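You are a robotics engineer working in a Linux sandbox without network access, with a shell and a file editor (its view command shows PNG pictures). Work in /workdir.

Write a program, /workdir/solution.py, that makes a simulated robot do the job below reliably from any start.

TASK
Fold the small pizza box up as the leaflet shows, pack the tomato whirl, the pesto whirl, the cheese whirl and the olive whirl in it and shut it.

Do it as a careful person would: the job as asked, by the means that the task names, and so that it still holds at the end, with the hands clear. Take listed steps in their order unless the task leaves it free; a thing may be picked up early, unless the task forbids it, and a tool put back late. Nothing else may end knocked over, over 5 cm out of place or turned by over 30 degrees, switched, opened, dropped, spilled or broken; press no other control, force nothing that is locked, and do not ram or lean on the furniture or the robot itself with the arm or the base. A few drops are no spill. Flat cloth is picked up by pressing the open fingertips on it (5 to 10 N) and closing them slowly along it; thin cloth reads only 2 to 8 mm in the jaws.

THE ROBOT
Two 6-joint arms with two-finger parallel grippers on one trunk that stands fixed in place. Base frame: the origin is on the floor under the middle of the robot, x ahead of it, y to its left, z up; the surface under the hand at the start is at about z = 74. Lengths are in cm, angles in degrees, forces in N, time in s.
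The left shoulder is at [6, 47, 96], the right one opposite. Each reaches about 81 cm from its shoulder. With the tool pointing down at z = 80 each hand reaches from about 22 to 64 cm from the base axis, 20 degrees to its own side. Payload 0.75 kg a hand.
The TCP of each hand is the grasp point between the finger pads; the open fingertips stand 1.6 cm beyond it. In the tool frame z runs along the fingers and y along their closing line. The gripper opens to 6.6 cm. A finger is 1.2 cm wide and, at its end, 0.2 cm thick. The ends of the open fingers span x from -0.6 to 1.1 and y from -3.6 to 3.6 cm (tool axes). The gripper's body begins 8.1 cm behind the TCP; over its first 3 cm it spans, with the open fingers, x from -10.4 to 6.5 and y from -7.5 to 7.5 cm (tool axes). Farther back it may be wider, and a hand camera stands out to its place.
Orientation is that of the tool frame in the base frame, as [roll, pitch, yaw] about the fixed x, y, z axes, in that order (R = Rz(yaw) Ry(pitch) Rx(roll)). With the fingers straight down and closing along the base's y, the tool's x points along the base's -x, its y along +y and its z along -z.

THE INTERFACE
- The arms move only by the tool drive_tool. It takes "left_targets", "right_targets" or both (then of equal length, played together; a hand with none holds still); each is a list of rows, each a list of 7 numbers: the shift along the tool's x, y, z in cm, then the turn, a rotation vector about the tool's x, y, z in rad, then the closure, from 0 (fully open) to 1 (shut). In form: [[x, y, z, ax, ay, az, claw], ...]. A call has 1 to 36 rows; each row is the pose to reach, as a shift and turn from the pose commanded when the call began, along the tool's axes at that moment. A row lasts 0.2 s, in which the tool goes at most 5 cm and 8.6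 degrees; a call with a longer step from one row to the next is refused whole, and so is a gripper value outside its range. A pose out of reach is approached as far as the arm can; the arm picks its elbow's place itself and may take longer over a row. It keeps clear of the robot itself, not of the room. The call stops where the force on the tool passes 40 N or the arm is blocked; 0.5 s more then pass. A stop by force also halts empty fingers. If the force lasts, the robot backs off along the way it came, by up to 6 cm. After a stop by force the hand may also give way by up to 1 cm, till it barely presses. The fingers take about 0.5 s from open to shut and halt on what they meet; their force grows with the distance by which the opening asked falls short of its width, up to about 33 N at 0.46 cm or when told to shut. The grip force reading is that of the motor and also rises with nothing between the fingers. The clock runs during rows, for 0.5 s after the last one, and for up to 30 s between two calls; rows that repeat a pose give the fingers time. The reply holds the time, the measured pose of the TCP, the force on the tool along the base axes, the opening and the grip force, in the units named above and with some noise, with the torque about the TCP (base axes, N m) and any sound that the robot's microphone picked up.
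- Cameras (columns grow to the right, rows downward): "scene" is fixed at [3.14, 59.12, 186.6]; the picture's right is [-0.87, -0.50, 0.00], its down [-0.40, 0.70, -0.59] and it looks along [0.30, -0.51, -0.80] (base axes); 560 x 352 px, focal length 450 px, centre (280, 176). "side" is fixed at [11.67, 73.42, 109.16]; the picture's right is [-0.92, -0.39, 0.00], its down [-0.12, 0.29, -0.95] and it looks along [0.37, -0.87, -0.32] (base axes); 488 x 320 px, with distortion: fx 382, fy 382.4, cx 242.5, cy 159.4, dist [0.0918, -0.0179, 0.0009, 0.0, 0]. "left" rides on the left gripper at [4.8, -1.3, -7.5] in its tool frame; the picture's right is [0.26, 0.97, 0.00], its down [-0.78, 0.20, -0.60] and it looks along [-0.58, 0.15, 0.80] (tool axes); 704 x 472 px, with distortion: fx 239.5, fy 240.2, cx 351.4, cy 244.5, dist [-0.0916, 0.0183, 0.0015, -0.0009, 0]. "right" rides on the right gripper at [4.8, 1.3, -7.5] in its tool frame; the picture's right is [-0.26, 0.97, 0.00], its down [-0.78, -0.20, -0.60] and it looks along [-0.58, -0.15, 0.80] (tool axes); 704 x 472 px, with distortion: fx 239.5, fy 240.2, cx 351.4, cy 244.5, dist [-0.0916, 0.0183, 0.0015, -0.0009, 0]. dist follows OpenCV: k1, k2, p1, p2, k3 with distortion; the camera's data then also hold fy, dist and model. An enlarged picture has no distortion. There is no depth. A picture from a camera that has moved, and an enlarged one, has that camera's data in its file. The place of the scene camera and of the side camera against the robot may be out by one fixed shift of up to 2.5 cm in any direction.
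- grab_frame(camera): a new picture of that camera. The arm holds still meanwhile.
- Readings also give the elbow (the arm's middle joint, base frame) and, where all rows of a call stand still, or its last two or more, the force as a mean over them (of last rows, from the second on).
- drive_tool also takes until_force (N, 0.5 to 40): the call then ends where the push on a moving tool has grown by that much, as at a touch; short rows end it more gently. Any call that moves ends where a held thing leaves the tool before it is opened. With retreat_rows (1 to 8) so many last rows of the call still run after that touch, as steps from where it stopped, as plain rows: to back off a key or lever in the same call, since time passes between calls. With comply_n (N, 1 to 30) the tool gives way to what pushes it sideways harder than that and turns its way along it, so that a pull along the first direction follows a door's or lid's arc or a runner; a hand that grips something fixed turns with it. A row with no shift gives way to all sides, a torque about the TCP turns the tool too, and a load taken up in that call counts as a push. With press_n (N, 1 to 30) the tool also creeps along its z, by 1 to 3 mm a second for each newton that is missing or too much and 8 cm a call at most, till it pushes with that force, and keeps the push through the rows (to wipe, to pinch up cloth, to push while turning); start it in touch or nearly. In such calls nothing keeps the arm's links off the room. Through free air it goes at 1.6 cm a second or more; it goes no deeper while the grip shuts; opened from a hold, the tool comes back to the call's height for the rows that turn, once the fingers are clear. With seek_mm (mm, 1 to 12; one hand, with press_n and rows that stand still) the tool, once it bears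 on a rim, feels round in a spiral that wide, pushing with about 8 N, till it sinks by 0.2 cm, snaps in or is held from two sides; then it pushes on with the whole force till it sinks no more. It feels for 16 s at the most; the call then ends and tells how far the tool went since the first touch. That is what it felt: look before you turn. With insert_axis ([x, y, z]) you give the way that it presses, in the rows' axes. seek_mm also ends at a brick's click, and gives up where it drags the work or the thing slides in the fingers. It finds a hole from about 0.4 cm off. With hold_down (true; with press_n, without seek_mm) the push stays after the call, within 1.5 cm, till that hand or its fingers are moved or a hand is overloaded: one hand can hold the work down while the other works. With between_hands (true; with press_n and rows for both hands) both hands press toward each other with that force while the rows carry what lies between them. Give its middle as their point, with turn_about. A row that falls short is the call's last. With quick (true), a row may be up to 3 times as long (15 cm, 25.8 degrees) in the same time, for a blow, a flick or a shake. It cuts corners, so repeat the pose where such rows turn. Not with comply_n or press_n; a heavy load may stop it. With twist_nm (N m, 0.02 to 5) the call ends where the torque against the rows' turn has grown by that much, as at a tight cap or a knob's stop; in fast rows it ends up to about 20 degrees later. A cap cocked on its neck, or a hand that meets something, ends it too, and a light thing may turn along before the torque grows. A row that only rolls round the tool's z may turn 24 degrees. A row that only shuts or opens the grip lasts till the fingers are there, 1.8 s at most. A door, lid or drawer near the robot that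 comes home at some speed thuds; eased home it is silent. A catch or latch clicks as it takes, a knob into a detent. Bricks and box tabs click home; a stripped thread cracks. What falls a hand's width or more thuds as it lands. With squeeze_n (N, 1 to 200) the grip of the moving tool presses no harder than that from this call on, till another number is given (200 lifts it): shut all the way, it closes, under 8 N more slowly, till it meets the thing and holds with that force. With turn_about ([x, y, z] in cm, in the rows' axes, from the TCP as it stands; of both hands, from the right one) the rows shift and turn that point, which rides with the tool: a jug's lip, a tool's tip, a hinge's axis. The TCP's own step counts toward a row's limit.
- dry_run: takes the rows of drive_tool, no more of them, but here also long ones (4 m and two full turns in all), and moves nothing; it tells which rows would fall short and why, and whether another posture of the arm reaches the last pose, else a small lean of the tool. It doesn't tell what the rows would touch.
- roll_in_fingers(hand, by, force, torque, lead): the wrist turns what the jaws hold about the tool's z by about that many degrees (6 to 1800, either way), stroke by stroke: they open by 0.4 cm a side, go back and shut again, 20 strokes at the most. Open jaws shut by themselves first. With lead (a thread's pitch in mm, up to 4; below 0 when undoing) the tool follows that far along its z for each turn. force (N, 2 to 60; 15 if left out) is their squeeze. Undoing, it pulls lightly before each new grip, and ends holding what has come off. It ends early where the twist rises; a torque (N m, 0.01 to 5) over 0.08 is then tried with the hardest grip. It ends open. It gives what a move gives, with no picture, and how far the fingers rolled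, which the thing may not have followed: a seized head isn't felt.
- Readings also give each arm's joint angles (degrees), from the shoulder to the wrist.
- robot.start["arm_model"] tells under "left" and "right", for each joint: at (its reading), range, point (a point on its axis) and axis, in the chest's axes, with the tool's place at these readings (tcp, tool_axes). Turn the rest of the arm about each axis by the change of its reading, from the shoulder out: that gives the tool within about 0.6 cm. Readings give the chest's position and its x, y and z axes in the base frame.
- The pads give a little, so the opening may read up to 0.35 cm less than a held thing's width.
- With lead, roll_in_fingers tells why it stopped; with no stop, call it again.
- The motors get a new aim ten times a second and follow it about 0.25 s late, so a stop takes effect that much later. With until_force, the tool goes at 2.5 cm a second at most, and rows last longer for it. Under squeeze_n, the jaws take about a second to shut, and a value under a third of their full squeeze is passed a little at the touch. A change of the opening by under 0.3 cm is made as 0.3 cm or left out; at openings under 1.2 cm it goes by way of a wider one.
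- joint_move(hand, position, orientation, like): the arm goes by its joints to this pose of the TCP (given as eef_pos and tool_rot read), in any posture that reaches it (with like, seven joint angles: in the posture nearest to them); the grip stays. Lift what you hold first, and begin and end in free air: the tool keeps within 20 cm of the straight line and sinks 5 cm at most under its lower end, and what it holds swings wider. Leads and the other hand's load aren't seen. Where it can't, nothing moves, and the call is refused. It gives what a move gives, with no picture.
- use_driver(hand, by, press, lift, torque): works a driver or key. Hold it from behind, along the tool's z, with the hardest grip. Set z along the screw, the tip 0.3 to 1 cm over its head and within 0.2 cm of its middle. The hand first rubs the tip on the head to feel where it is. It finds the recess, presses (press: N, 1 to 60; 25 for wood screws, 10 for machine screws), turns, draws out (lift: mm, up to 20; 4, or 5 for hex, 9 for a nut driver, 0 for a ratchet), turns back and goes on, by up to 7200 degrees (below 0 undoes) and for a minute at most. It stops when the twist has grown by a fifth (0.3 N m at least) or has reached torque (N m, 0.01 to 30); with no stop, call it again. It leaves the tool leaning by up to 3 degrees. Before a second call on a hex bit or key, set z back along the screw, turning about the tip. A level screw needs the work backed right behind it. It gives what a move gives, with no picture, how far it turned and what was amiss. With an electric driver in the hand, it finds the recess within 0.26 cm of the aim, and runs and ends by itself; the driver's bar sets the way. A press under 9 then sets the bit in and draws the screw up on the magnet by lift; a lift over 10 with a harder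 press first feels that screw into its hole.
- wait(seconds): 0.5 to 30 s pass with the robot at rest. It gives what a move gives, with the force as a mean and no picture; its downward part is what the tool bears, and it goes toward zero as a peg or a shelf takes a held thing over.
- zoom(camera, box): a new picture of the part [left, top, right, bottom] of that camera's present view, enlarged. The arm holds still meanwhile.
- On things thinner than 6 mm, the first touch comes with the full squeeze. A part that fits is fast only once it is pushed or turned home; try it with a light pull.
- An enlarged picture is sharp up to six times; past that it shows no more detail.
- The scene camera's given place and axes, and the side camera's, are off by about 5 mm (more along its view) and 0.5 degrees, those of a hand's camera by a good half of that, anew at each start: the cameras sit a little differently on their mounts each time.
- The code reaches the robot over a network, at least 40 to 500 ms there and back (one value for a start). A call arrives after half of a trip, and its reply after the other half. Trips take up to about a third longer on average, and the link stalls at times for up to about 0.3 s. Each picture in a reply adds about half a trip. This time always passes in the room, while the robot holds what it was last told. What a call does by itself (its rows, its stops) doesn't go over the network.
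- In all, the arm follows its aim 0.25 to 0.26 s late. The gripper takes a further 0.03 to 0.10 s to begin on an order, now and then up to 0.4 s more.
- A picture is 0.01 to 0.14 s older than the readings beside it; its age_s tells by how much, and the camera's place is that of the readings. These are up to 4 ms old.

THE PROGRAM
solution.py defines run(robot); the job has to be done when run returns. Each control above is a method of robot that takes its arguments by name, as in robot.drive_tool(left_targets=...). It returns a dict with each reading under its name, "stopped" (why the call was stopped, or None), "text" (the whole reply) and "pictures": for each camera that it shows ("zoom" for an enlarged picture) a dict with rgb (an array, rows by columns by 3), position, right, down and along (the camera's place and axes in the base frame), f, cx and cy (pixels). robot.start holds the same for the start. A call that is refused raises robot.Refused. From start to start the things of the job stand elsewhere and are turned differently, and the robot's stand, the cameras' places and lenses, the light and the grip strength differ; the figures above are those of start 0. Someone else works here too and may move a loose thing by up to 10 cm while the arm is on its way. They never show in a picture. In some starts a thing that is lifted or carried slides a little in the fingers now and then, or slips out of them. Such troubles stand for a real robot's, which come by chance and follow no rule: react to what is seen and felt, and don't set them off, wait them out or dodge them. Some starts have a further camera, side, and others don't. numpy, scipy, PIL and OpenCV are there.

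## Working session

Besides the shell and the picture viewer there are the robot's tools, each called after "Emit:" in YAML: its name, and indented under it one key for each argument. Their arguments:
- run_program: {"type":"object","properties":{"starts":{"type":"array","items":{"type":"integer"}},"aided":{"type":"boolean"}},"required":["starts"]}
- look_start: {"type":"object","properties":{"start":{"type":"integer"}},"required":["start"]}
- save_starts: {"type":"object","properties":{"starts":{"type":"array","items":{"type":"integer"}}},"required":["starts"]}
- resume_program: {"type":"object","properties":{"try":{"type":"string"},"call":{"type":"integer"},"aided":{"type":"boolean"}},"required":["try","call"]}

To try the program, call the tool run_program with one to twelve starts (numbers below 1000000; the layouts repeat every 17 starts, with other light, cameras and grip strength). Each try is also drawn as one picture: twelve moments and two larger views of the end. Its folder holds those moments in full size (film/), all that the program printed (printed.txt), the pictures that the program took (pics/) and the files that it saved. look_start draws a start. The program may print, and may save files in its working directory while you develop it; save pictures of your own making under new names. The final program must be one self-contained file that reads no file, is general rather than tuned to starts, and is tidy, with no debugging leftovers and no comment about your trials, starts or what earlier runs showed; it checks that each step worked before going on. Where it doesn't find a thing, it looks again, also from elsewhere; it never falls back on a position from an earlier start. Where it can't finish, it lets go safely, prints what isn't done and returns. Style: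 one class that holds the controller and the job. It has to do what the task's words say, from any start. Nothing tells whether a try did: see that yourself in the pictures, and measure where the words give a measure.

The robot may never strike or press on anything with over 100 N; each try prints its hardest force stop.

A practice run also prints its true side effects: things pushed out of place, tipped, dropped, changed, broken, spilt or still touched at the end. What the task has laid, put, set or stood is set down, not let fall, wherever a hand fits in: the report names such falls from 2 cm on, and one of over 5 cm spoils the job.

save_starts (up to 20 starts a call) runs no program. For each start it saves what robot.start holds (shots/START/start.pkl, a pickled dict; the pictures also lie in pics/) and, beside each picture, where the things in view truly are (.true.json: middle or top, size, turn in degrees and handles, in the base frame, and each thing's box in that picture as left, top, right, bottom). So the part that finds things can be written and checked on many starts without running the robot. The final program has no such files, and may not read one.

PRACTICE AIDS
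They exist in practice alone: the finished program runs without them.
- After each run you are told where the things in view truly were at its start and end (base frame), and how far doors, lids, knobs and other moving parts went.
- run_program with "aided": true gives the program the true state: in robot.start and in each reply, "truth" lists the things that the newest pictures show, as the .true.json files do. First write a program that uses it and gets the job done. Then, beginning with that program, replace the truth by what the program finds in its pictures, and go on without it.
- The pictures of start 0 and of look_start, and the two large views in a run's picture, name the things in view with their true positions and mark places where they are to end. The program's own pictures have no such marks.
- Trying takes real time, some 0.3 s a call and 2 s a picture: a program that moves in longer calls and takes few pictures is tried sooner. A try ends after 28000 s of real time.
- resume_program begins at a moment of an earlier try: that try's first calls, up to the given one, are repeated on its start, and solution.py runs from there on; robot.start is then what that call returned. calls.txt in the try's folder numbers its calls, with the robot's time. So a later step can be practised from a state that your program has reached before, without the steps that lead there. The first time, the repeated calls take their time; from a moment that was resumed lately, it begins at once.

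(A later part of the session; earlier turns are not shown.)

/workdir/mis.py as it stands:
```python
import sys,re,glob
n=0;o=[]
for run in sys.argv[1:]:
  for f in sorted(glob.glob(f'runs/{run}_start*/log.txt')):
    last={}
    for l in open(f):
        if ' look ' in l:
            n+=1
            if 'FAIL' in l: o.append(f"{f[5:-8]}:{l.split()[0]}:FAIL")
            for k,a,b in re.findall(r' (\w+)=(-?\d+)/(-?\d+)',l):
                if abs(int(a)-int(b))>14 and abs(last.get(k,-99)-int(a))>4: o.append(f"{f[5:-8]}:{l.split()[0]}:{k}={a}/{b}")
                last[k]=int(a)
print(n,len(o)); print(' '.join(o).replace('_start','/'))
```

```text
truly, parts that move: small pizza box back wall turns from 90 (shut) to 0 (open) degrees: -0 at the start, -0.6 to 90.6 on the way, 88.5 at the end; small pizza box right back ear turns from 90 (shut) to 0 (open) degrees: 0 at the start, -9.5 to 172 on the way, 89.7 at the end; small pizza box lid turns from 90 (shut) to 0 (open) degrees: 0 at the start, -0.5 to 93.8 on the way, 93.8 at the end; small pizza box right lid wing turns from 90 (shut) to 0 (open) degrees: 0 at the start, 0 to 163.8 on the way, 88 at the end; small pizza box right side turns from 90 (shut) to 0 (open) degrees: -0 at the start, -0 to 139.7 on the way, 89.6 at the end; small pizza box left back ear turns from 90 (shut) to 0 (open) degrees: 0 at the start, -17.4 to 172 on the way, 89.7 at the end; small pizza box left lid wing turns from 90 (shut) to 0 (open) degrees: 0 at the start, 0 to 170.9 on the way, 89.6 at the end; small pizza box lid flap turns from 90 (shut) to 0 (open) degrees: 0 at the start, 0 to 124.2 on the way, 86.2 at the end

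start 119: the program ran to its end; ended at 1775 s after 834 calls; force stops 2, the hardest at 40 N; side effects: none; picture: runs/100_start119/film.png
truly, at the start (base frame, cm): small pizza box middle [33.2, 11.5, 74.1], turned -151.0 degrees; tomato whirl middle [46.4, -33.0, 75.5], turned -70.0 degrees; small pizza box inside top [33.3, 11.3, 74.3], turned -151.0 degrees; pesto whirl middle [49.4, -41.1, 75.5], turned 0.0 degrees; cheese whirl middle [54.5, -30.1, 75.5], turned 70.0 degrees; olive whirl middle [57.4, -38.1, 75.5], turned 140.0 degrees; small pizza box back wall middle [38.7, 1.7, 74.1], turned to -0.0 degrees (shut 90.0, open 0.0); small pizza box right back ear middle [29.3, -3.5, 74.1], turned to 0.0 degrees (shut 90.0, open 0.0); small pizza box right side middle [23.8, 6.3, 74.1], turned to -0.0 degrees (shut 90.0, open 0.0); small baking tray middle [51.9, -35.6, 74.5], turned -70.0 degrees; small pizza box left back ear middle [48.0, 7.0, 74.1], turned to 0.0 degrees (shut 90.0, open 0.0); small pizza box lid middle [43.9, -7.6, 74.1], turned to 0.0 degrees (shut 90.0, open 0.0); small pizza box left side middle [42.5, 16.7, 74.1], turned to -0.0 degrees (shut 90.0, open 0.0); small pizza box right lid wing middle [35.6, -12.7, 74.1], turned to 0.0 degrees (shut 90.0, open 0.0); small pizza box left lid wing middle [52.5, -3.2, 74.1], turned to 0.0 degrees (shut 90.0, open 0.0); small pizza box front wall middle [27.7, 21.3, 74.1], turned to -0.0 degrees (shut 90.0, open 0.0)
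truly, at the end (base frame, cm): small pizza box middle [34.7, 6.6, 74.1], turned -179.0 degrees; tomato whirl middle [32.8, 4.3, 75.4], turned -74.0 degrees; small pizza box inside top [34.7, 6.4, 74.3], turned -179.0 degrees; pesto whirl middle [38.9, 4.5, 75.4], turned 7.0 degrees; cheese whirl middle [32.9, 10.6, 75.4], turned 67.0 degrees; olive whirl middle [39.5, 11.2, 75.4], turned 142.0 degrees; small pizza box wall top middle [34.6, 14.9, 79.3], turned to 84.5 degrees (shut 90.0, open 0.0); small pizza box front wall middle [34.6, 15.3, 76.7], turned to 89.5 degrees (shut 90.0, open 0.0); small pizza box inner wall middle [34.6, 14.5, 76.8], turned to 94.6 degrees (shut 90.0, open 0.0); small pizza box right front ear middle [29.3, 14.8, 76.7], turned to 89.6 degrees (shut 90.0, open 0.0); small pizza box left front ear middle [39.8, 15.0, 76.7], turned to 89.6 degrees (shut 90.0, open 0.0); small pizza box lid flap middle [34.6, 14.1, 76.5], turned to 86.0 degrees (shut 90.0, open 0.0); small baking tray middle [51.9, -35.6, 74.5], turned -70.0 degrees; small pizza box back wall middle [34.9, -2.2, 76.7], turned to 88.4 degrees (shut 90.0, open 0.0); small pizza box right back ear middle [29.6, -1.8, 76.7], turned to 90.2 degrees (shut 90.0, open 0.0); small pizza box left back ear middle [40.2, -1.6, 76.7], turned to 90.2 degrees (shut 90.0, open 0.0)
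truly, parts that move: small pizza box back wall turns from 90 (shut) to 0 (open) degrees: -0 at the start, -0.5 to 90.7 on the way, 88.4 at the end; small pizza box right back ear turns from 90 (shut) to 0 (open) degrees: 0 at the start, -8.4 to 172 on the way, 90.2 at the end; small pizza box right side turns from 90 (shut) to 0 (open) degrees: -0 at the start, -0 to 141.7 on the way, 89.6 at the end; small pizza box left back ear turns from 90 (shut) to 0 (open) degrees: 0 at the start, -10.9 to 172 on the way, 90.2 at the end; small pizza box lid turns from 90 (shut) to 0 (open) degrees: 0 at the start, -1.2 to 93.9 on the way, 93.9 at the end; small pizza box left side turns from 90 (shut) to 0 (open) degrees: -0 at the start, -0 to 140.3 on the way, 89.6 at the end; small pizza box right lid wing turns from 90 (shut) to 0 (open) degrees: 0 at the start, 0 to 172 on the way, 89.3 at the end; small pizza box left lid wing turns from 90 (shut) to 0 (open) degrees: 0 at the start, 0 to 172 on the way, 91.3 at the end

start 120: the program ran to its end; ended at 1557 s after 736 calls; force stops 0; side effects: none; picture: runs/100_start120/film.png
truly, at the start (base frame, cm): small pizza box middle [41.1, 13.0, 74.1], turned 175.0 degrees; tomato whirl middle [48.4, -27.9, 75.5], turned -99.0 degrees; small pizza box inside top [41.0, 12.9, 74.3], turned 175.0 degrees; pesto whirl middle [47.1, -36.4, 75.5], turned -29.0 degrees; cheese whirl middle [56.9, -29.2, 75.5], turned 41.0 degrees; olive whirl middle [55.6, -37.7, 75.5], turned 111.0 degrees; small pizza box right back ear middle [29.5, 2.7, 74.1], turned to 0.0 degrees (shut 90.0, open 0.0); small pizza box right lid wing middle [29.6, -8.4, 74.1], turned to 0.0 degrees (shut 90.0, open 0.0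); small pizza box back wall middle [40.2, 1.9, 74.1], turned to -0.0 degrees (shut 90.0, open 0.0); small baking tray middle [52.0, -32.8, 74.5], turned -99.0 degrees; small pizza box right side middle [30.4, 13.9, 74.1], turned to -0.0 degrees (shut 90.0, open 0.0); small pizza box lid middle [39.3, -8.8, 74.1], turned to 0.0 degrees (shut 90.0, open 0.0); small pizza box left back ear middle [50.8, 1.1, 74.1], turned to 0.0 degrees (shut 90.0, open 0.0); small pizza box lid flap middle [38.5, -19.0, 74.1], turned to 0.0 degrees (shut 90.0, open 0.0); small pizza box right front ear middle [31.3, 25.1, 74.1], turned to -0.0 degrees (shut 90.0, open 0.0); small pizza box left lid wing middle [49.0, -9.9, 74.1], turned to 0.0 degrees (shut 90.0, open 0.0)
truly, at the end (base frame, cm): small pizza box middle [37.6, 9.4, 74.1], turned 179.0 degrees; tomato whirl middle [35.5, 7.4, 75.4], turned -94.0 degrees; small pizza box inside top [37.6, 9.3, 74.3], turned 179.0 degrees; pesto whirl middle [41.7, 7.3, 75.4], turned -29.0 degrees; cheese whirl middle [35.6, 13.0, 75.4], turned 51.0 degrees; olive whirl middle [41.7, 13.5, 75.4], turned 115.0 degrees; small pizza box wall top middle [37.7, 17.8, 79.3], turned to 85.6 degrees (shut 90.0, open 0.0); small pizza box right front ear middle [32.5, 17.8, 76.7], turned to 89.6 degrees (shut 90.0, open 0.0); small pizza box front wall middle [37.7, 18.1, 76.7], turned to 89.5 degrees (shut 90.0, open 0.0); small pizza box inner wall middle [37.7, 17.4, 76.8], turned to 93.6 degrees (shut 90.0, open 0.0); small pizza box lid flap middle [37.7, 17.0, 76.5], turned to 85.7 degrees (shut 90.0, open 0.0); small pizza box left front ear middle [42.9, 17.7, 76.7], turned to 89.6 degrees (shut 90.0, open 0.0); small pizza box lid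 middle [37.6, 8.8, 78.9], turned to 94.2 degrees (shut 90.0, open 0.0); small baking tray middle [52.1, -32.9, 74.5], turned -99.0 degrees; small pizza box right side middle [29.5, 9.5, 76.7], turned to 89.8 degrees (shut 90.0, open 0.0); small pizza box right lid wing middle [29.9, 9.1, 76.9], turned to 89.7 degrees (shut 90.0, open 0.0)
truly, parts that move: small pizza box right back ear turns from 90 (shut) to 0 (open) degrees: 0 at the start, -5.2 to 172 on the way, 93.8 at the end; small pizza box right lid wing turns from 90 (shut) to 0 (open) degrees: 0 at the start, 0 to 172 on the way, 89.7 at the end; small pizza box back wall turns from 90 (shut) to 0 (open) degrees: -0 at the start, -5.9 to 90.6 on the way, 88.1 at the end; small pizza box right side turns from 90 (shut) to 0 (open) degrees: -0 at the start, -0 to 137.8 on the way, 89.8 at the end; small pizza box lid turns from 90 (shut) to 0 (open) degrees: 0 at the start, -1.1 to 94.2 on the way, 94.2 at the end; small pizza box left back ear turns from 90 (shut) to 0 (open) degrees: 0 at the start, -16 to 172 on the way, 93.1 at the end; small pizza box lid flap turns from 90 (shut) to 0 (open) degrees: 0 at the start, 0 to 127.5 on the way, 85.7 at the end; small pizza box right front ear turns from 90 (shut) to 0 (open) degrees: -0 at the start, -5.2 to 153.1 on the way, 89.6 at the end

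start 121: the program ran to its end; ended at 1442 s after 755 calls; force stops 2, the hardest at 40 N; side effects: none; picture: runs/100_start121/film.png
truly, at the start (base frame, cm): small pizza box middle [53.0, 21.6, 74.1], turned 158.0 degrees; tomato whirl middle [44.3, -30.4, 75.5], turned -121.0 degrees; small pizza box inside top [52.9, 21.5, 74.3], turned 158.0 degrees; pesto whirl middle [39.8, -37.8, 75.5], turned -51.0 degrees; cheese whirl middle [51.6, -34.8, 75.5], turned 19.0 degrees; olive whirl middle [47.2, -42.2, 75.5], turned 89.0 degrees; small pizza box right lid wing middle [35.5, 4.8, 74.1], turned to 0.0 degrees (shut 90.0, open 0.0); small pizza box lid middle [44.6, 1.4, 74.1], turned to 0.0 degrees (shut 90.0, open 0.0); small baking tray middle [45.7, -36.3, 74.5], turned -121.0 degrees; small pizza box lid flap middle [40.7, -8.1, 74.1], turned to 0.0 degrees (shut 90.0, open 0.0); small pizza box right back ear middle [38.8, 15.4, 74.1], turned to 0.0 degrees (shut 90.0, open 0.0); small pizza box back wall middle [48.7, 11.3, 74.1], turned to -0.0 degrees (shut 90.0, open 0.0); small pizza box left lid wing middle [53.4, -2.6, 74.1], turned to 0.0 degrees (shut 90.0, open 0.0); small pizza box left back ear middle [58.6, 7.2, 74.1], turned to 0.0 degrees (shut 90.0, open 0.0); small pizza box right side middle [43.1, 25.7, 74.1], turned to -0.0 degrees (shut 90.0, open 0.0); small pizza box left side middle [62.9, 17.5, 74.1], turned to -0.0 degrees (shut 90.0, open 0.0)
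truly, at the end (base frame, cm): small pizza box middle [38.6, 9.0, 74.1], turned -180.0 degrees; tomato whirl middle [36.3, 6.7, 75.4], turned -100.0 degrees; small pizza box inside top [38.6, 8.8, 74.3], turned -180.0 degrees; pesto whirl middle [43.2, 6.6, 75.4], turned -54.0 degrees; cheese whirl middle [36.9, 12.6, 75.4], turned 17.0 degrees; olive whirl middle [43.2, 13.3, 75.4], turned 82.0 degrees; small pizza box wall top middle [38.5, 17.4, 79.3], turned to 84.7 degrees (shut 90.0, open 0.0); small pizza box right front ear middle [33.3, 17.3, 76.7], turned to 89.6 degrees (shut 90.0, open 0.0); small pizza box front wall middle [38.5, 17.7, 76.7], turned to 89.5 degrees (shut 90.0, open 0.0); small pizza box inner wall middle [38.5, 17.0, 76.8], turned to 94.5 degrees (shut 90.0, open 0.0); small pizza box lid flap middle [38.5, 16.6, 76.5], turned to 86.2 degrees (shut 90.0, open 0.0); small pizza box left front ear middle [43.8, 17.4, 76.7], turned to 89.6 degrees (shut 90.0, open 0.0); small baking tray middle [45.7, -36.3, 74.5], turned -121.0 degrees; small pizza box lid middle [38.6, 8.4, 78.9], turned to 93.8 degrees (shut 90.0, open 0.0); small pizza box right side middle [30.4, 9.0, 76.7], turned to 89.6 degrees (shut 90.0, open 0.0); small pizza box right lid wing middle [30.8, 8.6, 76.9], turned to 89.1 degrees (shut 90.0, open 0.0)
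truly, parts that move: small pizza box right lid wing turns from 90 (shut) to 0 (open) degrees: 0 at the start, 0 to 171.8 on the way, 89.1 at the end; small pizza box lid turns from 90 (shut) to 0 (open) degrees: 0 at the start, -0.2 to 93.8 on the way, 93.8 at the end; small pizza box lid flap turns from 90 (shut) to 0 (open) degrees: 0 at the start, 0 to 124.1 on the way, 86.2 at the end; small pizza box right back ear turns from 90 (shut) to 0 (open) degrees: 0 at the start, -9.1 to 172 on the way, 89.5 at the end; small pizza box back wall turns from 90 (shut) to 0 (open) degrees: -0 at the start, -0.6 to 90.6 on the way, 88.6 at the end; small pizza box left lid wing turns from 90 (shut) to 0 (open) degrees: 0 at the start, 0 to 172 on the way, 93.4 at the end; small pizza box left back ear turns from 90 (shut) to 0 (open) degrees: 0 at the start, -6.3 to 172 on the way, 89.5 at the end; small pizza box right side turns from 90 (shut) to 0 (open) degrees: -0 at the start, -0 to 139.2 on the way, 89.6 at the end

start 122: the program ran to its end; ended at 1473 s after 776 calls; force stops 2, the hardest at 40 N; side effects: none; picture: runs/100_start122/film.png
truly, at the start (base frame, cm): small pizza box middle [38.6, 13.1, 74.1], turned -157.0 degrees; tomato whirl middle [44.8, -29.1, 75.5], turned -89.0 degrees; small pizza box inside top [38.6, 12.9, 74.3], turned -157.0 degrees; pesto whirl middle [44.9, -37.7, 75.5], turned -19.0 degrees; cheese whirl middle [53.4, -29.0, 75.5], turned 51.0 degrees; olive whirl middle [53.5, -37.6, 75.5], turned 121.0 degrees; small pizza box right back ear middle [33.0, -1.4, 74.1], turned to 0.0 degrees (shut 90.0, open 0.0); small baking tray middle [49.2, -33.4, 74.5], turned -89.0 degrees; small pizza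 box back wall middle [42.9, 2.7, 74.1], turned to -0.0 degrees (shut 90.0, open 0.0); small pizza box right side middle [28.7, 8.9, 74.1], turned to 0.0 degrees (shut 90.0, open 0.0); small pizza box right lid wing middle [38.2, -11.2, 74.1], turned to 0.0 degrees (shut 90.0, open 0.0); small pizza box lid middle [47.0, -7.1, 74.1], turned to 0.0 degrees (shut 90.0, open 0.0); small pizza box left back ear middle [52.7, 6.9, 74.1], turned to 0.0 degrees (shut 90.0, open 0.0); small pizza box lid flap middle [51.0, -16.6, 74.1], turned to 0.0 degrees (shut 90.0, open 0.0); small pizza box left side middle [48.4, 17.2, 74.1], turned to -0.0 degrees (shut 90.0, open 0.0); small pizza box left lid wing middle [56.1, -3.7, 74.1], turned to 0.0 degrees (shut 90.0, open 0.0)
truly, at the end (base frame, cm): small pizza box middle [33.3, 8.5, 74.1], turned -180.0 degrees; tomato whirl middle [31.4, 6.2, 75.4], turned -81.0 degrees; small pizza box inside top [33.3, 8.3, 74.3], turned -180.0 degrees; pesto whirl middle [37.8, 6.2, 75.4], turned -17.0 degrees; cheese whirl middle [31.7, 12.4, 75.4], turned 49.0 degrees; olive whirl middle [37.8, 13.1, 75.4], turned 125.0 degrees; small pizza box wall top middle [33.3, 16.9, 79.3], turned to 85.0 degrees (shut 90.0, open 0.0); small pizza box front wall middle [33.3, 17.2, 76.7], turned to 89.5 degrees (shut 90.0, open 0.0); small pizza box inner wall middle [33.3, 16.5, 76.8], turned to 94.2 degrees (shut 90.0, open 0.0); small pizza box left front ear middle [38.5, 16.9, 76.7], turned to 89.6 degrees (shut 90.0, open 0.0); small pizza box right front ear middle [28.1, 16.8, 76.7], turned to 89.6 degrees (shut 90.0, open 0.0); small pizza box lid flap middle [33.3, 16.1, 76.6], turned to 85.8 degrees (shut 90.0, open 0.0); small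 baking tray middle [49.2, -33.4, 74.5], turned -89.0 degrees; small pizza box lid middle [33.3, 7.9, 79.0], turned to 94.0 degrees (shut 90.0, open 0.0); small pizza box left side middle [41.5, 8.5, 76.7], turned to 89.7 degrees (shut 90.0, open 0.0); small pizza box left lid wing middle [41.0, 8.1, 77.0], turned to 90.2 degrees (shut 90.0, open 0.0)
truly, parts that move: small pizza box right back ear turns from 90 (shut) to 0 (open) degrees: 0 at the start, -9.6 to 172 on the way, 93.1 at the end; small pizza box back wall turns from 90 (shut) to 0 (open) degrees: -0 at the start, -0.5 to 90.6 on the way, 88.1 at the end; small pizza box right side turns from 90 (shut) to 0 (open) degrees: 0 at the start, 0 to 139.8 on the way, 89.7 at the end; small pizza box right lid wing turns from 90 (shut) to 0 (open) degrees: 0 at the start, 0 to 172 on the way, 89.7 at the end; small pizza box lid turns from 90 (shut) to 0 (open) degrees: 0 at the start, -0.3 to 94 on the way, 94 at the end; small pizza box left back ear turns from 90 (shut) to 0 (open) degrees: 0 at the start, -13.4 to 172 on the way, 93.2 at the end; small pizza box lid flap turns from 90 (shut) to 0 (open) degrees: 0 at the start, 0 to 126.6 on the way, 85.8 at the end; small pizza box left side turns from 90 (shut) to 0 (open) degrees: -0 at the start, -0 to 141.5 on the way, 89.7 at the end

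start 123: the program ran to its end; ended at 1416 s after 737 calls; force stops 0; side effects: none; picture: runs/100_start123/film.png
truly, at the start (base frame, cm): small pizza box middle [46.3, 12.1, 74.1], turned -178.0 degrees; tomato whirl middle [33.9, -38.1, 75.5], turned -92.0 degrees; small pizza box inside top [46.3, 12.0, 74.3], turned -178.0 degrees; pesto whirl middle [33.6, -46.7, 75.5], turned -22.0 degrees; cheese whirl middle [42.5, -38.4, 75.5], turned 48.0 degrees; olive whirl middle [42.2, -47.0, 75.5], turned 118.0 degrees; small pizza box right back ear middle [35.9, 0.6, 74.1], turned to 0.0 degrees (shut 90.0, open 0.0); small pizza box right lid wing middle [37.3, -10.4, 74.1], turned to 0.0 degrees (shut 90.0, open 0.0); small baking tray middle [38.1, -42.5, 74.5], turned -92.0 degrees; small pizza box right side middle [35.6, 11.8, 74.1], turned to -0.0 degrees (shut 90.0, open 0.0); small pizza box back wall middle [46.6, 0.9, 74.1], turned to -0.0 degrees (shut 90.0, open 0.0); small pizza box lid middle [47.0, -9.8, 74.1], turned to 0.0 degrees (shut 90.0, open 0.0); small pizza box lid flap middle [47.3, -20.0, 74.1], turned to 0.0 degrees (shut 90.0, open 0.0); small pizza box right front ear middle [35.2, 23.0, 74.1], turned to -0.0 degrees (shut 90.0, open 0.0); small pizza box left lid wing middle [56.6, -9.8, 74.1], turned to 0.0 degrees (shut 90.0, open 0.0); small pizza box left back ear middle [57.3, 1.3, 74.1], turned to 0.0 degrees (shut 90.0, open 0.0)
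truly, at the end (base frame, cm): small pizza box middle [33.8, 6.1, 74.1], turned -180.0 degrees; tomato whirl middle [31.6, 3.6, 75.4], turned -92.0 degrees; small pizza box inside top [33.8, 5.9, 74.3], turned -180.0 degrees; pesto whirl middle [38.2, 3.5, 75.4], turned -23.0 degrees; cheese whirl middle [31.8, 10.0, 75.4], turned 50.0 degrees; olive whirl middle [38.3, 10.1, 75.4], turned 118.0 degrees; small pizza box wall top middle [33.8, 14.4, 79.3], turned to 85.2 degrees (shut 90.0, open 0.0); small baking tray middle [38.2, -42.6, 74.5], turned -92.0 degrees; small pizza box front wall middle [33.8, 14.7, 76.7], turned to 89.5 degrees (shut 90.0, open 0.0); small pizza box inner wall middle [33.8, 14.0, 76.8], turned to 93.9 degrees (shut 90.0, open 0.0); small pizza box right front ear middle [28.6, 14.4, 76.7], turned to 89.6 degrees (shut 90.0, open 0.0); small pizza box left front ear middle [39.1, 14.4, 76.7], turned to 89.6 degrees (shut 90.0, open 0.0); small pizza box lid flap middle [33.8, 13.6, 76.5], turned to 85.1 degrees (shut 90.0, open 0.0); small pizza box back wall middle [33.9, -2.7, 76.7], turned to 87.7 degrees (shut 90.0, open 0.0); small pizza box right back ear middle [28.5, -2.3, 76.7], turned to 89.6 degrees (shut 90.0, open 0.0); small pizza box left back ear middle [39.2, -2.3, 76.7], turned to 89.6 degrees (shut 90.0, open 0.0)
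truly, parts that move: small pizza box right back ear turns from 90 (shut) to 0 (open) degrees: 0 at the start, -10.7 to 172 on the way, 89.6 at the end; small pizza box right lid wing turns from 90 (shut) to 0 (open) degrees: 0 at the start, 0 to 172 on the way, 89 at the end; small pizza box right side turns from 90 (shut) to 0 (open) degrees: -0 at the start, -0 to 140.5 on the way, 89.6 at the end; small pizza box back wall turns from 90 (shut) to 0 (open) degrees: -0 at the start, -0.4 to 90.6 on the way, 87.7 at the end; small pizza box lid turns from 90 (shut) to 0 (open) degrees: 0 at the start, -0.1 to 94.7 on the way, 94.7 at the end; small pizza box lid flap turns from 90 (shut) to 0 (open) degrees: 0 at the start, 0 to 115.4 on the way, 85.1 at the end; small pizza box right front ear turns from 90 (shut) to 0 (open) degrees: -0 at the start, -10.7 to 147.3 on the way, 89.6 at the end; small pizza box left lid wing turns from 90 (shut) to 0 (open) degrees: 0 at the start, 0 to 172 on the way, 89.2 at the end

start 124: the program ran to its end; ended at 1491 s after 748 calls; force stops 3, the hardest at 40 N; side effects: none; picture: runs/100_start124/film.png
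truly, at the start (base frame, cm): small pizza box middle [44.0, 12.7, 74.1], turned 172.0 degrees; tomato whirl middle [37.1, -33.6, 75.5], turned -115.0 degrees; small pizza box inside top [44.0, 12.5, 74.3], turned 172.0 degrees; pesto whirl middle [33.4, -41.4, 75.5], turned -45.0 degrees; cheese whirl middle [44.9, -37.2, 75.5], turned 25.0 degrees; olive whirl middle [41.2, -45.0, 75.5], turned 95.0 degrees; small baking tray middle [39.2, -39.3, 74.5], turned -115.0 degrees; small pizza box right back ear middle [31.9, 3.1, 74.1], turned to 0.0 degrees (shut 90.0, open 0.0); small pizza box lid flap middle [39.4, -19.2, 74.1], turned to 0.0 degrees (shut 90.0, open 0.0); small pizza box right lid wing middle [31.3, -8.0, 74.1], turned to 0.0 degrees (shut 90.0, open 0.0); small pizza box right side middle [33.4, 14.2, 74.1], turned to -0.0 degrees (shut 90.0, open 0.0); small pizza box back wall middle [42.4, 1.6, 74.1], turned to -0.0 degrees (shut 90.0, open 0.0); small pizza box lid middle [40.9, -9.0, 74.1], turned to 0.0 degrees (shut 90.0, open 0.0); small pizza box right front ear middle [35.1, 25.3, 74.1], turned to -0.0 degrees (shut 90.0, open 0.0); small pizza box left back ear middle [53.0, 0.1, 74.1], turned to 0.0 degrees (shut 90.0, open 0.0); small pizza box left lid wing middle [50.4, -10.7, 74.1], turned to 0.0 degrees (shut 90.0, open 0.0)
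truly, at the end (base frame, cm): small pizza box middle [35.6, 6.0, 74.1], turned -179.0 degrees; tomato whirl middle [33.6, 3.4, 75.4], turned -85.0 degrees; small pizza box inside top [35.6, 5.8, 74.3], turned -179.0 degrees; pesto whirl middle [39.9, 3.1, 75.4], turned -49.0 degrees; cheese whirl middle [33.6, 9.1, 75.4], turned 25.0 degrees; olive whirl middle [39.8, 10.0, 75.4], turned 93.0 degrees; small pizza box wall top middle [35.6, 14.3, 79.3], turned to 86.0 degrees (shut 90.0, open 0.0); small baking tray middle [39.2, -39.4, 74.5], turned -115.0 degrees; small pizza box front wall middle [35.6, 14.7, 76.7], turned to 89.4 degrees (shut 90.0, open 0.0); small pizza box inner wall middle [35.6, 14.0, 76.8], turned to 93.1 degrees (shut 90.0, open 0.0); small pizza box right front ear middle [30.3, 14.3, 76.7], turned to 89.6 degrees (shut 90.0, open 0.0); small pizza box left front ear middle [40.8, 14.4, 76.7], turned to 89.6 degrees (shut 90.0, open 0.0); small pizza box lid flap middle [35.6, 13.5, 76.5], turned to 86.2 degrees (shut 90.0, open 0.0); small pizza box back wall middle [35.7, -2.7, 76.7], turned to 88.6 degrees (shut 90.0, open 0.0); small pizza box right back ear middle [30.4, -2.4, 76.7], turned to 89.5 degrees (shut 90.0, open 0.0); small pizza box lid middle [35.7, 5.4, 78.9], turned to 93.7 degrees (shut 90.0, open 0.0)
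truly, parts that move: small pizza box right back ear turns from 90 (shut) to 0 (open) degrees: 0 at the start, -6.1 to 172 on the way, 89.5 at the end; small pizza box lid flap turns from 90 (shut) to 0 (open) degrees: 0 at the start, 0 to 117.8 on the way, 86.2 at the end; small pizza box right lid wing turns from 90 (shut) to 0 (open) degrees: 0 at the start, 0 to 172 on the way, 89.1 at the end; small pizza box right side turns from 90 (shut) to 0 (open) degrees: -0 at the start, -0 to 137.8 on the way, 89.5 at the end; small pizza box back wall turns from 90 (shut) to 0 (open) degrees: -0 at the start, -0.7 to 90.6 on the way, 88.6 at the end; small pizza box lid turns from 90 (shut) to 0 (open) degrees: 0 at the start, -1.5 to 93.7 on the way, 93.7 at the end; small pizza box right front ear turns from 90 (shut) to 0 (open) degrees: -0 at the start, -6.1 to 148.8 on the way, 89.6 at the end; small pizza box left back ear turns from 90 (shut) to 0 (open) degrees: 0 at the start, -14.1 to 172 on the way, 89.5 at the end

start 125: the program ran to its end; ended at 1391 s after 761 calls; force stops 0; side effects: none; picture: runs/100_start125/film.png
truly, at the start (base frame, cm): small pizza box middle [41.1, 9.7, 74.1], turned 151.0 degrees; tomato whirl middle [28.7, -32.3, 75.5], turned -98.0 degrees; small pizza box inside top [41.1, 9.5, 74.3], turned 151.0 degrees; pesto whirl middle [27.5, -40.8, 75.5], turned -28.0 degrees; cheese whirl middle [37.2, -33.5, 75.5], turned 42.0 degrees; olive whirl middle [36.0, -42.0, 75.5], turned 112.0 degrees; small pizza box back wall middle [35.7, -0.1, 74.1], turned to -0.0 degrees (shut 90.0, open 0.0); small pizza box right back ear middle [26.4, 5.1, 74.1], turned to 0.0 degrees (shut 90.0, open 0.0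); small pizza box left back ear middle [45.1, -5.3, 74.1], turned to 0.0 degrees (shut 90.0, open 0.0); small pizza box lid middle [30.5, -9.5, 74.1], turned to 0.0 degrees (shut 90.0, open 0.0); small pizza box right side middle [31.8, 14.9, 74.1], turned to -0.0 degrees (shut 90.0, open 0.0); small pizza box right lid wing middle [21.9, -5.1, 74.1], turned to 0.0 degrees (shut 90.0, open 0.0); small pizza box left side middle [50.5, 4.5, 74.1], turned to -0.0 degrees (shut 90.0, open 0.0); small pizza box left lid wing middle [38.8, -14.5, 74.1], turned to 0.0 degrees (shut 90.0, open 0.0); small pizza box front wall middle [46.6, 19.5, 74.1], turned to -0.0 degrees (shut 90.0, open 0.0); small baking tray middle [32.4, -37.2, 74.5], turned -98.0 degrees
truly, at the end (base frame, cm): small pizza box middle [34.7, 7.2, 74.1], turned -179.0 degrees; tomato whirl middle [32.8, 4.6, 75.4], turned -52.0 degrees; small pizza box inside top [34.7, 7.0, 74.3], turned -179.0 degrees; pesto whirl middle [39.1, 4.8, 75.4], turned -29.0 degrees; cheese whirl middle [33.0, 10.8, 75.4], turned 18.0 degrees; olive whirl middle [39.5, 11.5, 75.4], turned 120.0 degrees; small baking tray middle [32.4, -37.2, 74.5], turned -98.0 degrees; small pizza box wall top middle [34.6, 15.6, 79.3], turned to 85.2 degrees (shut 90.0, open 0.0); small pizza box front wall middle [34.6, 15.9, 76.7], turned to 89.5 degrees (shut 90.0, open 0.0); small pizza box inner wall middle [34.6, 15.2, 76.8], turned to 94.0 degrees (shut 90.0, open 0.0); small pizza box right front ear middle [29.4, 15.5, 76.7], turned to 89.6 degrees (shut 90.0, open 0.0); small pizza box left front ear middle [39.8, 15.6, 76.7], turned to 89.6 degrees (shut 90.0, open 0.0); small pizza box lid flap middle [34.6, 14.8,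 76.6], turned to 86.0 degrees (shut 90.0, open 0.0); small pizza box back wall middle [34.9, -1.5, 76.7], turned to 88.2 degrees (shut 90.0, open 0.0); small pizza box lid middle [34.8, 6.6, 79.0], turned to 93.8 degrees (shut 90.0, open 0.0); small pizza box left back ear middle [40.2, -0.8, 76.7], turned to 93.7 degrees (shut 90.0, open 0.0)
truly, parts that move: small pizza box back wall turns from 90 (shut) to 0 (open) degrees: -0 at the start, -0.4 to 90.6 on the way, 88.2 at the end; small pizza box right back ear turns from 90 (shut) to 0 (open) degrees: 0 at the start, -6.1 to 172 on the way, 94.4 at the end; small pizza box left back ear turns from 90 (shut) to 0 (open) degrees: 0 at the start, -10.2 to 172 on the way, 93.7 at the end; small pizza box lid turns from 90 (shut) to 0 (open) degrees: 0 at the start, -1.1 to 93.8 on the way, 93.8 at the end; small pizza box right side turns from 90 (shut) to 0 (open) degrees: -0 at the start, -0 to 138.1 on the way, 89.7 at the end; small pizza box right lid wing turns from 90 (shut) to 0 (open) degrees: 0 at the start, 0 to 172 on the way, 91.3 at the end; small pizza box left side turns from 90 (shut) to 0 (open) degrees: -0 at the start, -0 to 140.1 on the way, 89.7 at the end; small pizza box left lid wing turns from 90 (shut) to 0 (open) degrees: 0 at the start, 0 to 172 on the way, 92 at the end

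start 126: the program ran to its end; ended at 1567 s after 740 calls; force stops 0; side effects: none; picture: runs/100_start126/film.png
truly, at the start (base frame, cm): small pizza box middle [41.1, 7.8, 74.1], turned -177.0 degrees; tomato whirl middle [35.7, -35.6, 75.5], turned -81.0 degrees; small pizza box inside top [41.1, 7.7, 74.3], turned -177.0 degrees; pesto whirl middle [37.1, -44.1, 75.5], turned -11.0 degrees; cheese whirl middle [44.2, -34.2, 75.5], turned 59.0 degrees; olive whirl middle [45.6, -42.7, 75.5], turned 129.0 degrees; small pizza box right back ear middle [31.0, -3.9, 74.1], turned to 0.0 degrees (shut 90.0, open 0.0); small pizza box right side middle [30.4, 7.3, 74.1], turned to -0.0 degrees (shut 90.0, open 0.0); small pizza box back wall middle [41.7, -3.4, 74.1], turned to -0.0 degrees (shut 90.0, open 0.0); small pizza box right lid wing middle [32.6, -14.9, 74.1], turned to 0.0 degrees (shut 90.0, open 0.0); small pizza box lid middle [42.2, -14.1, 74.1], turned to 0.0 degrees (shut 90.0, open 0.0); small pizza box right front ear middle [29.8, 18.5, 74.1], turned to -0.0 degrees (shut 90.0, open 0.0); small baking tray middle [40.7, -39.2, 74.5], turned -81.0 degrees; small pizza box left back ear middle [52.4, -2.8, 74.1], turned to 0.0 degrees (shut 90.0, open 0.0); small pizza box front wall middle [40.5, 19.0, 74.1], turned to -0.0 degrees (shut 90.0, open 0.0); small pizza box left side middle [51.8, 8.4, 74.1], turned to -0.0 degrees (shut 90.0, open 0.0)
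truly, at the end (base frame, cm): small pizza box middle [34.9, 6.4, 74.1], turned 179.0 degrees; tomato whirl middle [32.7, 3.8, 75.4], turned -59.0 degrees; small pizza box inside top [34.9, 6.2, 74.3], turned 179.0 degrees; pesto whirl middle [38.9, 3.6, 75.4], turned -17.0 degrees; cheese whirl middle [33.1, 9.8, 75.4], turned 73.0 degrees; olive whirl middle [39.4, 10.0, 75.4], turned 149.0 degrees; small pizza box wall top middle [34.9, 14.8, 79.3], turned to 85.6 degrees (shut 90.0, open 0.0); small baking tray middle [40.6, -39.2, 74.5], turned -81.0 degrees; small pizza box front wall middle [34.9, 15.1, 76.7], turned to 89.5 degrees (shut 90.0, open 0.0); small pizza box inner wall middle [34.9, 14.4, 76.8], turned to 93.6 degrees (shut 90.0, open 0.0); small pizza box right front ear middle [29.7, 14.8, 76.7], turned to 89.6 degrees (shut 90.0, open 0.0); small pizza box left front ear middle [40.2, 14.7, 76.7], turned to 89.6 degrees (shut 90.0, open 0.0); small pizza box lid flap middle [34.9, 13.9, 76.5], turned to 85.7 degrees (shut 90.0, open 0.0); small pizza box back wall middle [34.8, -2.3, 76.7], turned to 88.1 degrees (shut 90.0, open 0.0); small pizza box right back ear middle [29.5, -1.9, 76.7], turned to 90.2 degrees (shut 90.0, open 0.0); small pizza box lid middle [34.9, 5.7, 78.9], turned to 94.1 degrees (shut 90.0, open 0.0)
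truly, parts that move: small pizza box right back ear turns from 90 (shut) to 0 (open) degrees: 0 at the start, -5.4 to 172 on the way, 90.2 at the end; small pizza box right side turns from 90 (shut) to 0 (open) degrees: -0 at the start, -0 to 137.7 on the way, 89.6 at the end; small pizza box back wall turns from 90 (shut) to 0 (open) degrees: -0 at the start, -0.8 to 90.6 on the way, 88.1 at the end; small pizza box right lid wing turns from 90 (shut) to 0 (open) degrees: 0 at the start, 0 to 170.3 on the way, 90 at the end; small pizza box lid turns from 90 (shut) to 0 (open) degrees: 0 at the start, -1 to 94.1 on the way, 94.1 at the end; small pizza box right front ear turns from 90 (shut) to 0 (open) degrees: -0 at the start, -5.4 to 149.2 on the way, 89.6 at the end; small pizza box left back ear turns from 90 (shut) to 0 (open) degrees: 0 at the start, -13.1 to 172 on the way, 90.2 at the end; small pizza box front wall turns from 90 (shut) to 0 (open) degrees: -0 at the start, -0.1 to 90.5 on the way, 89.5 at the end

start 127: the program ran to its end; ended at 1670 s after 772 calls; force stops 1, the hardest at 40 N; side effects: none; picture: runs/100_start127/film.png
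truly, at the start (base frame, cm): small pizza box middle [43.1, 11.3, 74.1], turned 174.0 degrees; tomato whirl middle [32.3, -39.1, 75.5], turned -85.0 degrees; small pizza box inside top [43.1, 11.1, 74.3], turned 174.0 degrees; pesto whirl middle [33.0, -47.6, 75.5], turned -15.0 degrees; cheese whirl middle [40.8, -38.3, 75.5], turned 55.0 degrees; olive whirl middle [41.5, -46.9, 75.5], turned 125.0 degrees; small pizza box right back ear middle [31.2, 1.4, 74.1], turned to 0.0 degrees (shut 90.0, open 0.0); small pizza box right lid wing middle [31.0, -9.8, 74.1], turned to 0.0 degrees (shut 90.0, open 0.0); small pizza box back wall middle [41.9, 0.1, 74.1], turned to -0.0 degrees (shut 90.0, open 0.0); small pizza box right side middle [32.5, 12.5, 74.1], turned to -0.0 degrees (shut 90.0, open 0.0); small pizza box lid middle [40.7, -10.5, 74.1], turned to 0.0 degrees (shut 90.0, open 0.0); small baking tray middle [36.9, -43.0, 74.5], turned -85.0 degrees; small pizza box lid flap middle [39.6, -20.7, 74.1], turned to 0.0 degrees (shut 90.0, open 0.0); small pizza box left back ear middle [52.5, -1.0, 74.1], turned to 0.0 degrees (shut 90.0, open 0.0); small pizza box left lid wing middle [50.3, -11.9, 74.1], turned to 0.0 degrees (shut 90.0, open 0.0); small pizza box right front ear middle [33.7, 23.7, 74.1], turned to -0.0 degrees (shut 90.0, open 0.0)
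truly, at the end (base frame, cm): small pizza box middle [34.7, 7.1, 74.1], turned -180.0 degrees; tomato whirl middle [32.6, 4.9, 75.4], turned -88.0 degrees; small pizza box inside top [34.7, 7.0, 74.3], turned -180.0 degrees; pesto whirl middle [38.9, 5.0, 75.4], turned -14.0 degrees; cheese whirl middle [32.8, 11.0, 75.4], turned 55.0 degrees; olive whirl middle [39.1, 11.3, 75.4], turned 124.0 degrees; small pizza box wall top middle [34.6, 15.5, 79.3], turned to 86.6 degrees (shut 90.0, open 0.0); small pizza box front wall middle [34.6, 15.8, 76.7], turned to 89.5 degrees (shut 90.0, open 0.0); small pizza box inner wall middle [34.6, 15.1, 76.8], turned to 92.6 degrees (shut 90.0, open 0.0); small pizza box right front ear middle [29.4, 15.4, 76.7], turned to 89.6 degrees (shut 90.0, open 0.0); small baking tray middle [36.7, -42.9, 74.5], turned -85.0 degrees; small pizza box left front ear middle [39.9, 15.5, 76.7], turned to 89.6 degrees (shut 90.0, open 0.0); small pizza box lid flap middle [34.6, 14.7, 76.5], turned to 85.8 degrees (shut 90.0, open 0.0); small pizza box back wall middle [34.7, -1.6, 76.7], turned to 88.2 degrees (shut 90.0, open 0.0); small pizza box lid middle [34.7, 6.5, 78.9], turned to 94.1 degrees (shut 90.0, open 0.0); small pizza box right back ear middle [29.4, -1.0, 76.7], turned to 94.6 degrees (shut 90.0, open 0.0)
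truly, parts that move: small pizza box right back ear turns from 90 (shut) to 0 (open) degrees: 0 at the start, -6.2 to 172 on the way, 94.6 at the end; small pizza box right lid wing turns from 90 (shut) to 0 (open) degrees: 0 at the start, 0 to 171.6 on the way, 88.9 at the end; small pizza box back wall turns from 90 (shut) to 0 (open) degrees: -0 at the start, -0.8 to 90.6 on the way, 88.2 at the end; small pizza box right side turns from 90 (shut) to 0 (open) degrees: -0 at the start, -0 to 137.6 on the way, 89.8 at the end; small pizza box lid turns from 90 (shut) to 0 (open) degrees: 0 at the start, -1 to 94.1 on the way, 94.1 at the end; small pizza box lid flap turns from 90 (shut) to 0 (open) degrees: 0 at the start, 0 to 120.9 on the way, 85.8 at the end; small pizza box left back ear turns from 90 (shut) to 0 (open) degrees: 0 at the start, -14 to 172 on the way, 94.4 at the end; small pizza box left lid wing turns from 90 (shut) to 0 (open) degrees: 0 at the start, 0 to 172 on the way, 91.1 at the end
```

```bash
cd /workdir; grep -H "Trying to\|FAIL" runs/100_start*/log.txt | cut -c1-220; python3 mis.py 100 | tail -30; python3 ps.py 100 | tail; for d in runs/100_start*; do echo -n "$d "; grep -c "prise .* at" $d/log.txt; done | tr '\n' ' '
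```

```text
runs/100_start118/log.txt: 612 look r FAIL 6/54 [6, -6] box 36.0,14.1,176 e(-0.8,-0.7,1) fl=47/22
runs/100_start118/log.txt:Trying to fold the flap: the box isn't where it was expected.
runs/100_start151/log.txt:Trying to fold the wings: the right hand is caught.
runs/100_start151/log.txt: 524 look l FAIL 7/81 [7, -27] box 28.9,13.5,168 e(-0.0,-0.7,2) 
runs/100_start151/log.txt:Trying to fold the wings: the box isn't where it was expected.
runs/100_start151/log.txt: 529 look l FAIL 10/81 [10, -21] box 28.7,13.5,167 e(-0.2,-0.7,1) rw=111
runs/100_start151/log.txt:Trying to fold the wings: the box isn't where it was expected.
runs/100_start151/log.txt: 534 look l FAIL 9/82 [9, -23] box 28.7,13.4,167 e(-0.2,-0.8,1) rw=110
runs/100_start151/log.txt:Trying to fold the wings: the box isn't where it was expected.
1264 5
100/118:612:FAIL 100/118:612:fl=47/22 100/151:524:FAIL 100/151:529:FAIL 100/151:534:FAIL
100/127 ls ----++         [9.6 z0.3 F10,-5,16] [9.6 z0.3 F8,-6,25]
100/127 rw +              [8.4 z0.2 F-5,-8,23]
100/127 lw -+             [8.5 z0.2 F9,8,17] [8.6 z0.2 F8,7,27]
100/127 fl +              [30.7 z0.3 F-6,-6,23]
100/151 ls +              [10.1 z0.2 F-4,12,27]
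100/151 rs +              [10.0 z0.3 F-10,8,27]
100/151 rw +              [8.3 z0.2 F-7,-9,24]
100/151 lw ---+           [8.6 z0.2 F10,12,25] [8.4 z0.3 F12,13,12]
100/151 fl +              [30.8 z0.1 F-10,-11,22]
{'ls': [19, 43, 2, 12], 'rs': [12, 13, 11, 12], 'rw': [14, 18, 9, 12], 'lw': [16, 30, 2, 12], 'fl': [12, 13, 11, 12]}
runs/100_start100 78 runs/100_start118 108 runs/100_start119 112 runs/100_start120 83 runs/100_start121 82 runs/100_start122 101 runs/100_start123 89 runs/100_start124 84 runs/100_start125 92 runs/100_start126 99 runs/100_start127 84 runs/100_start151 82 
```

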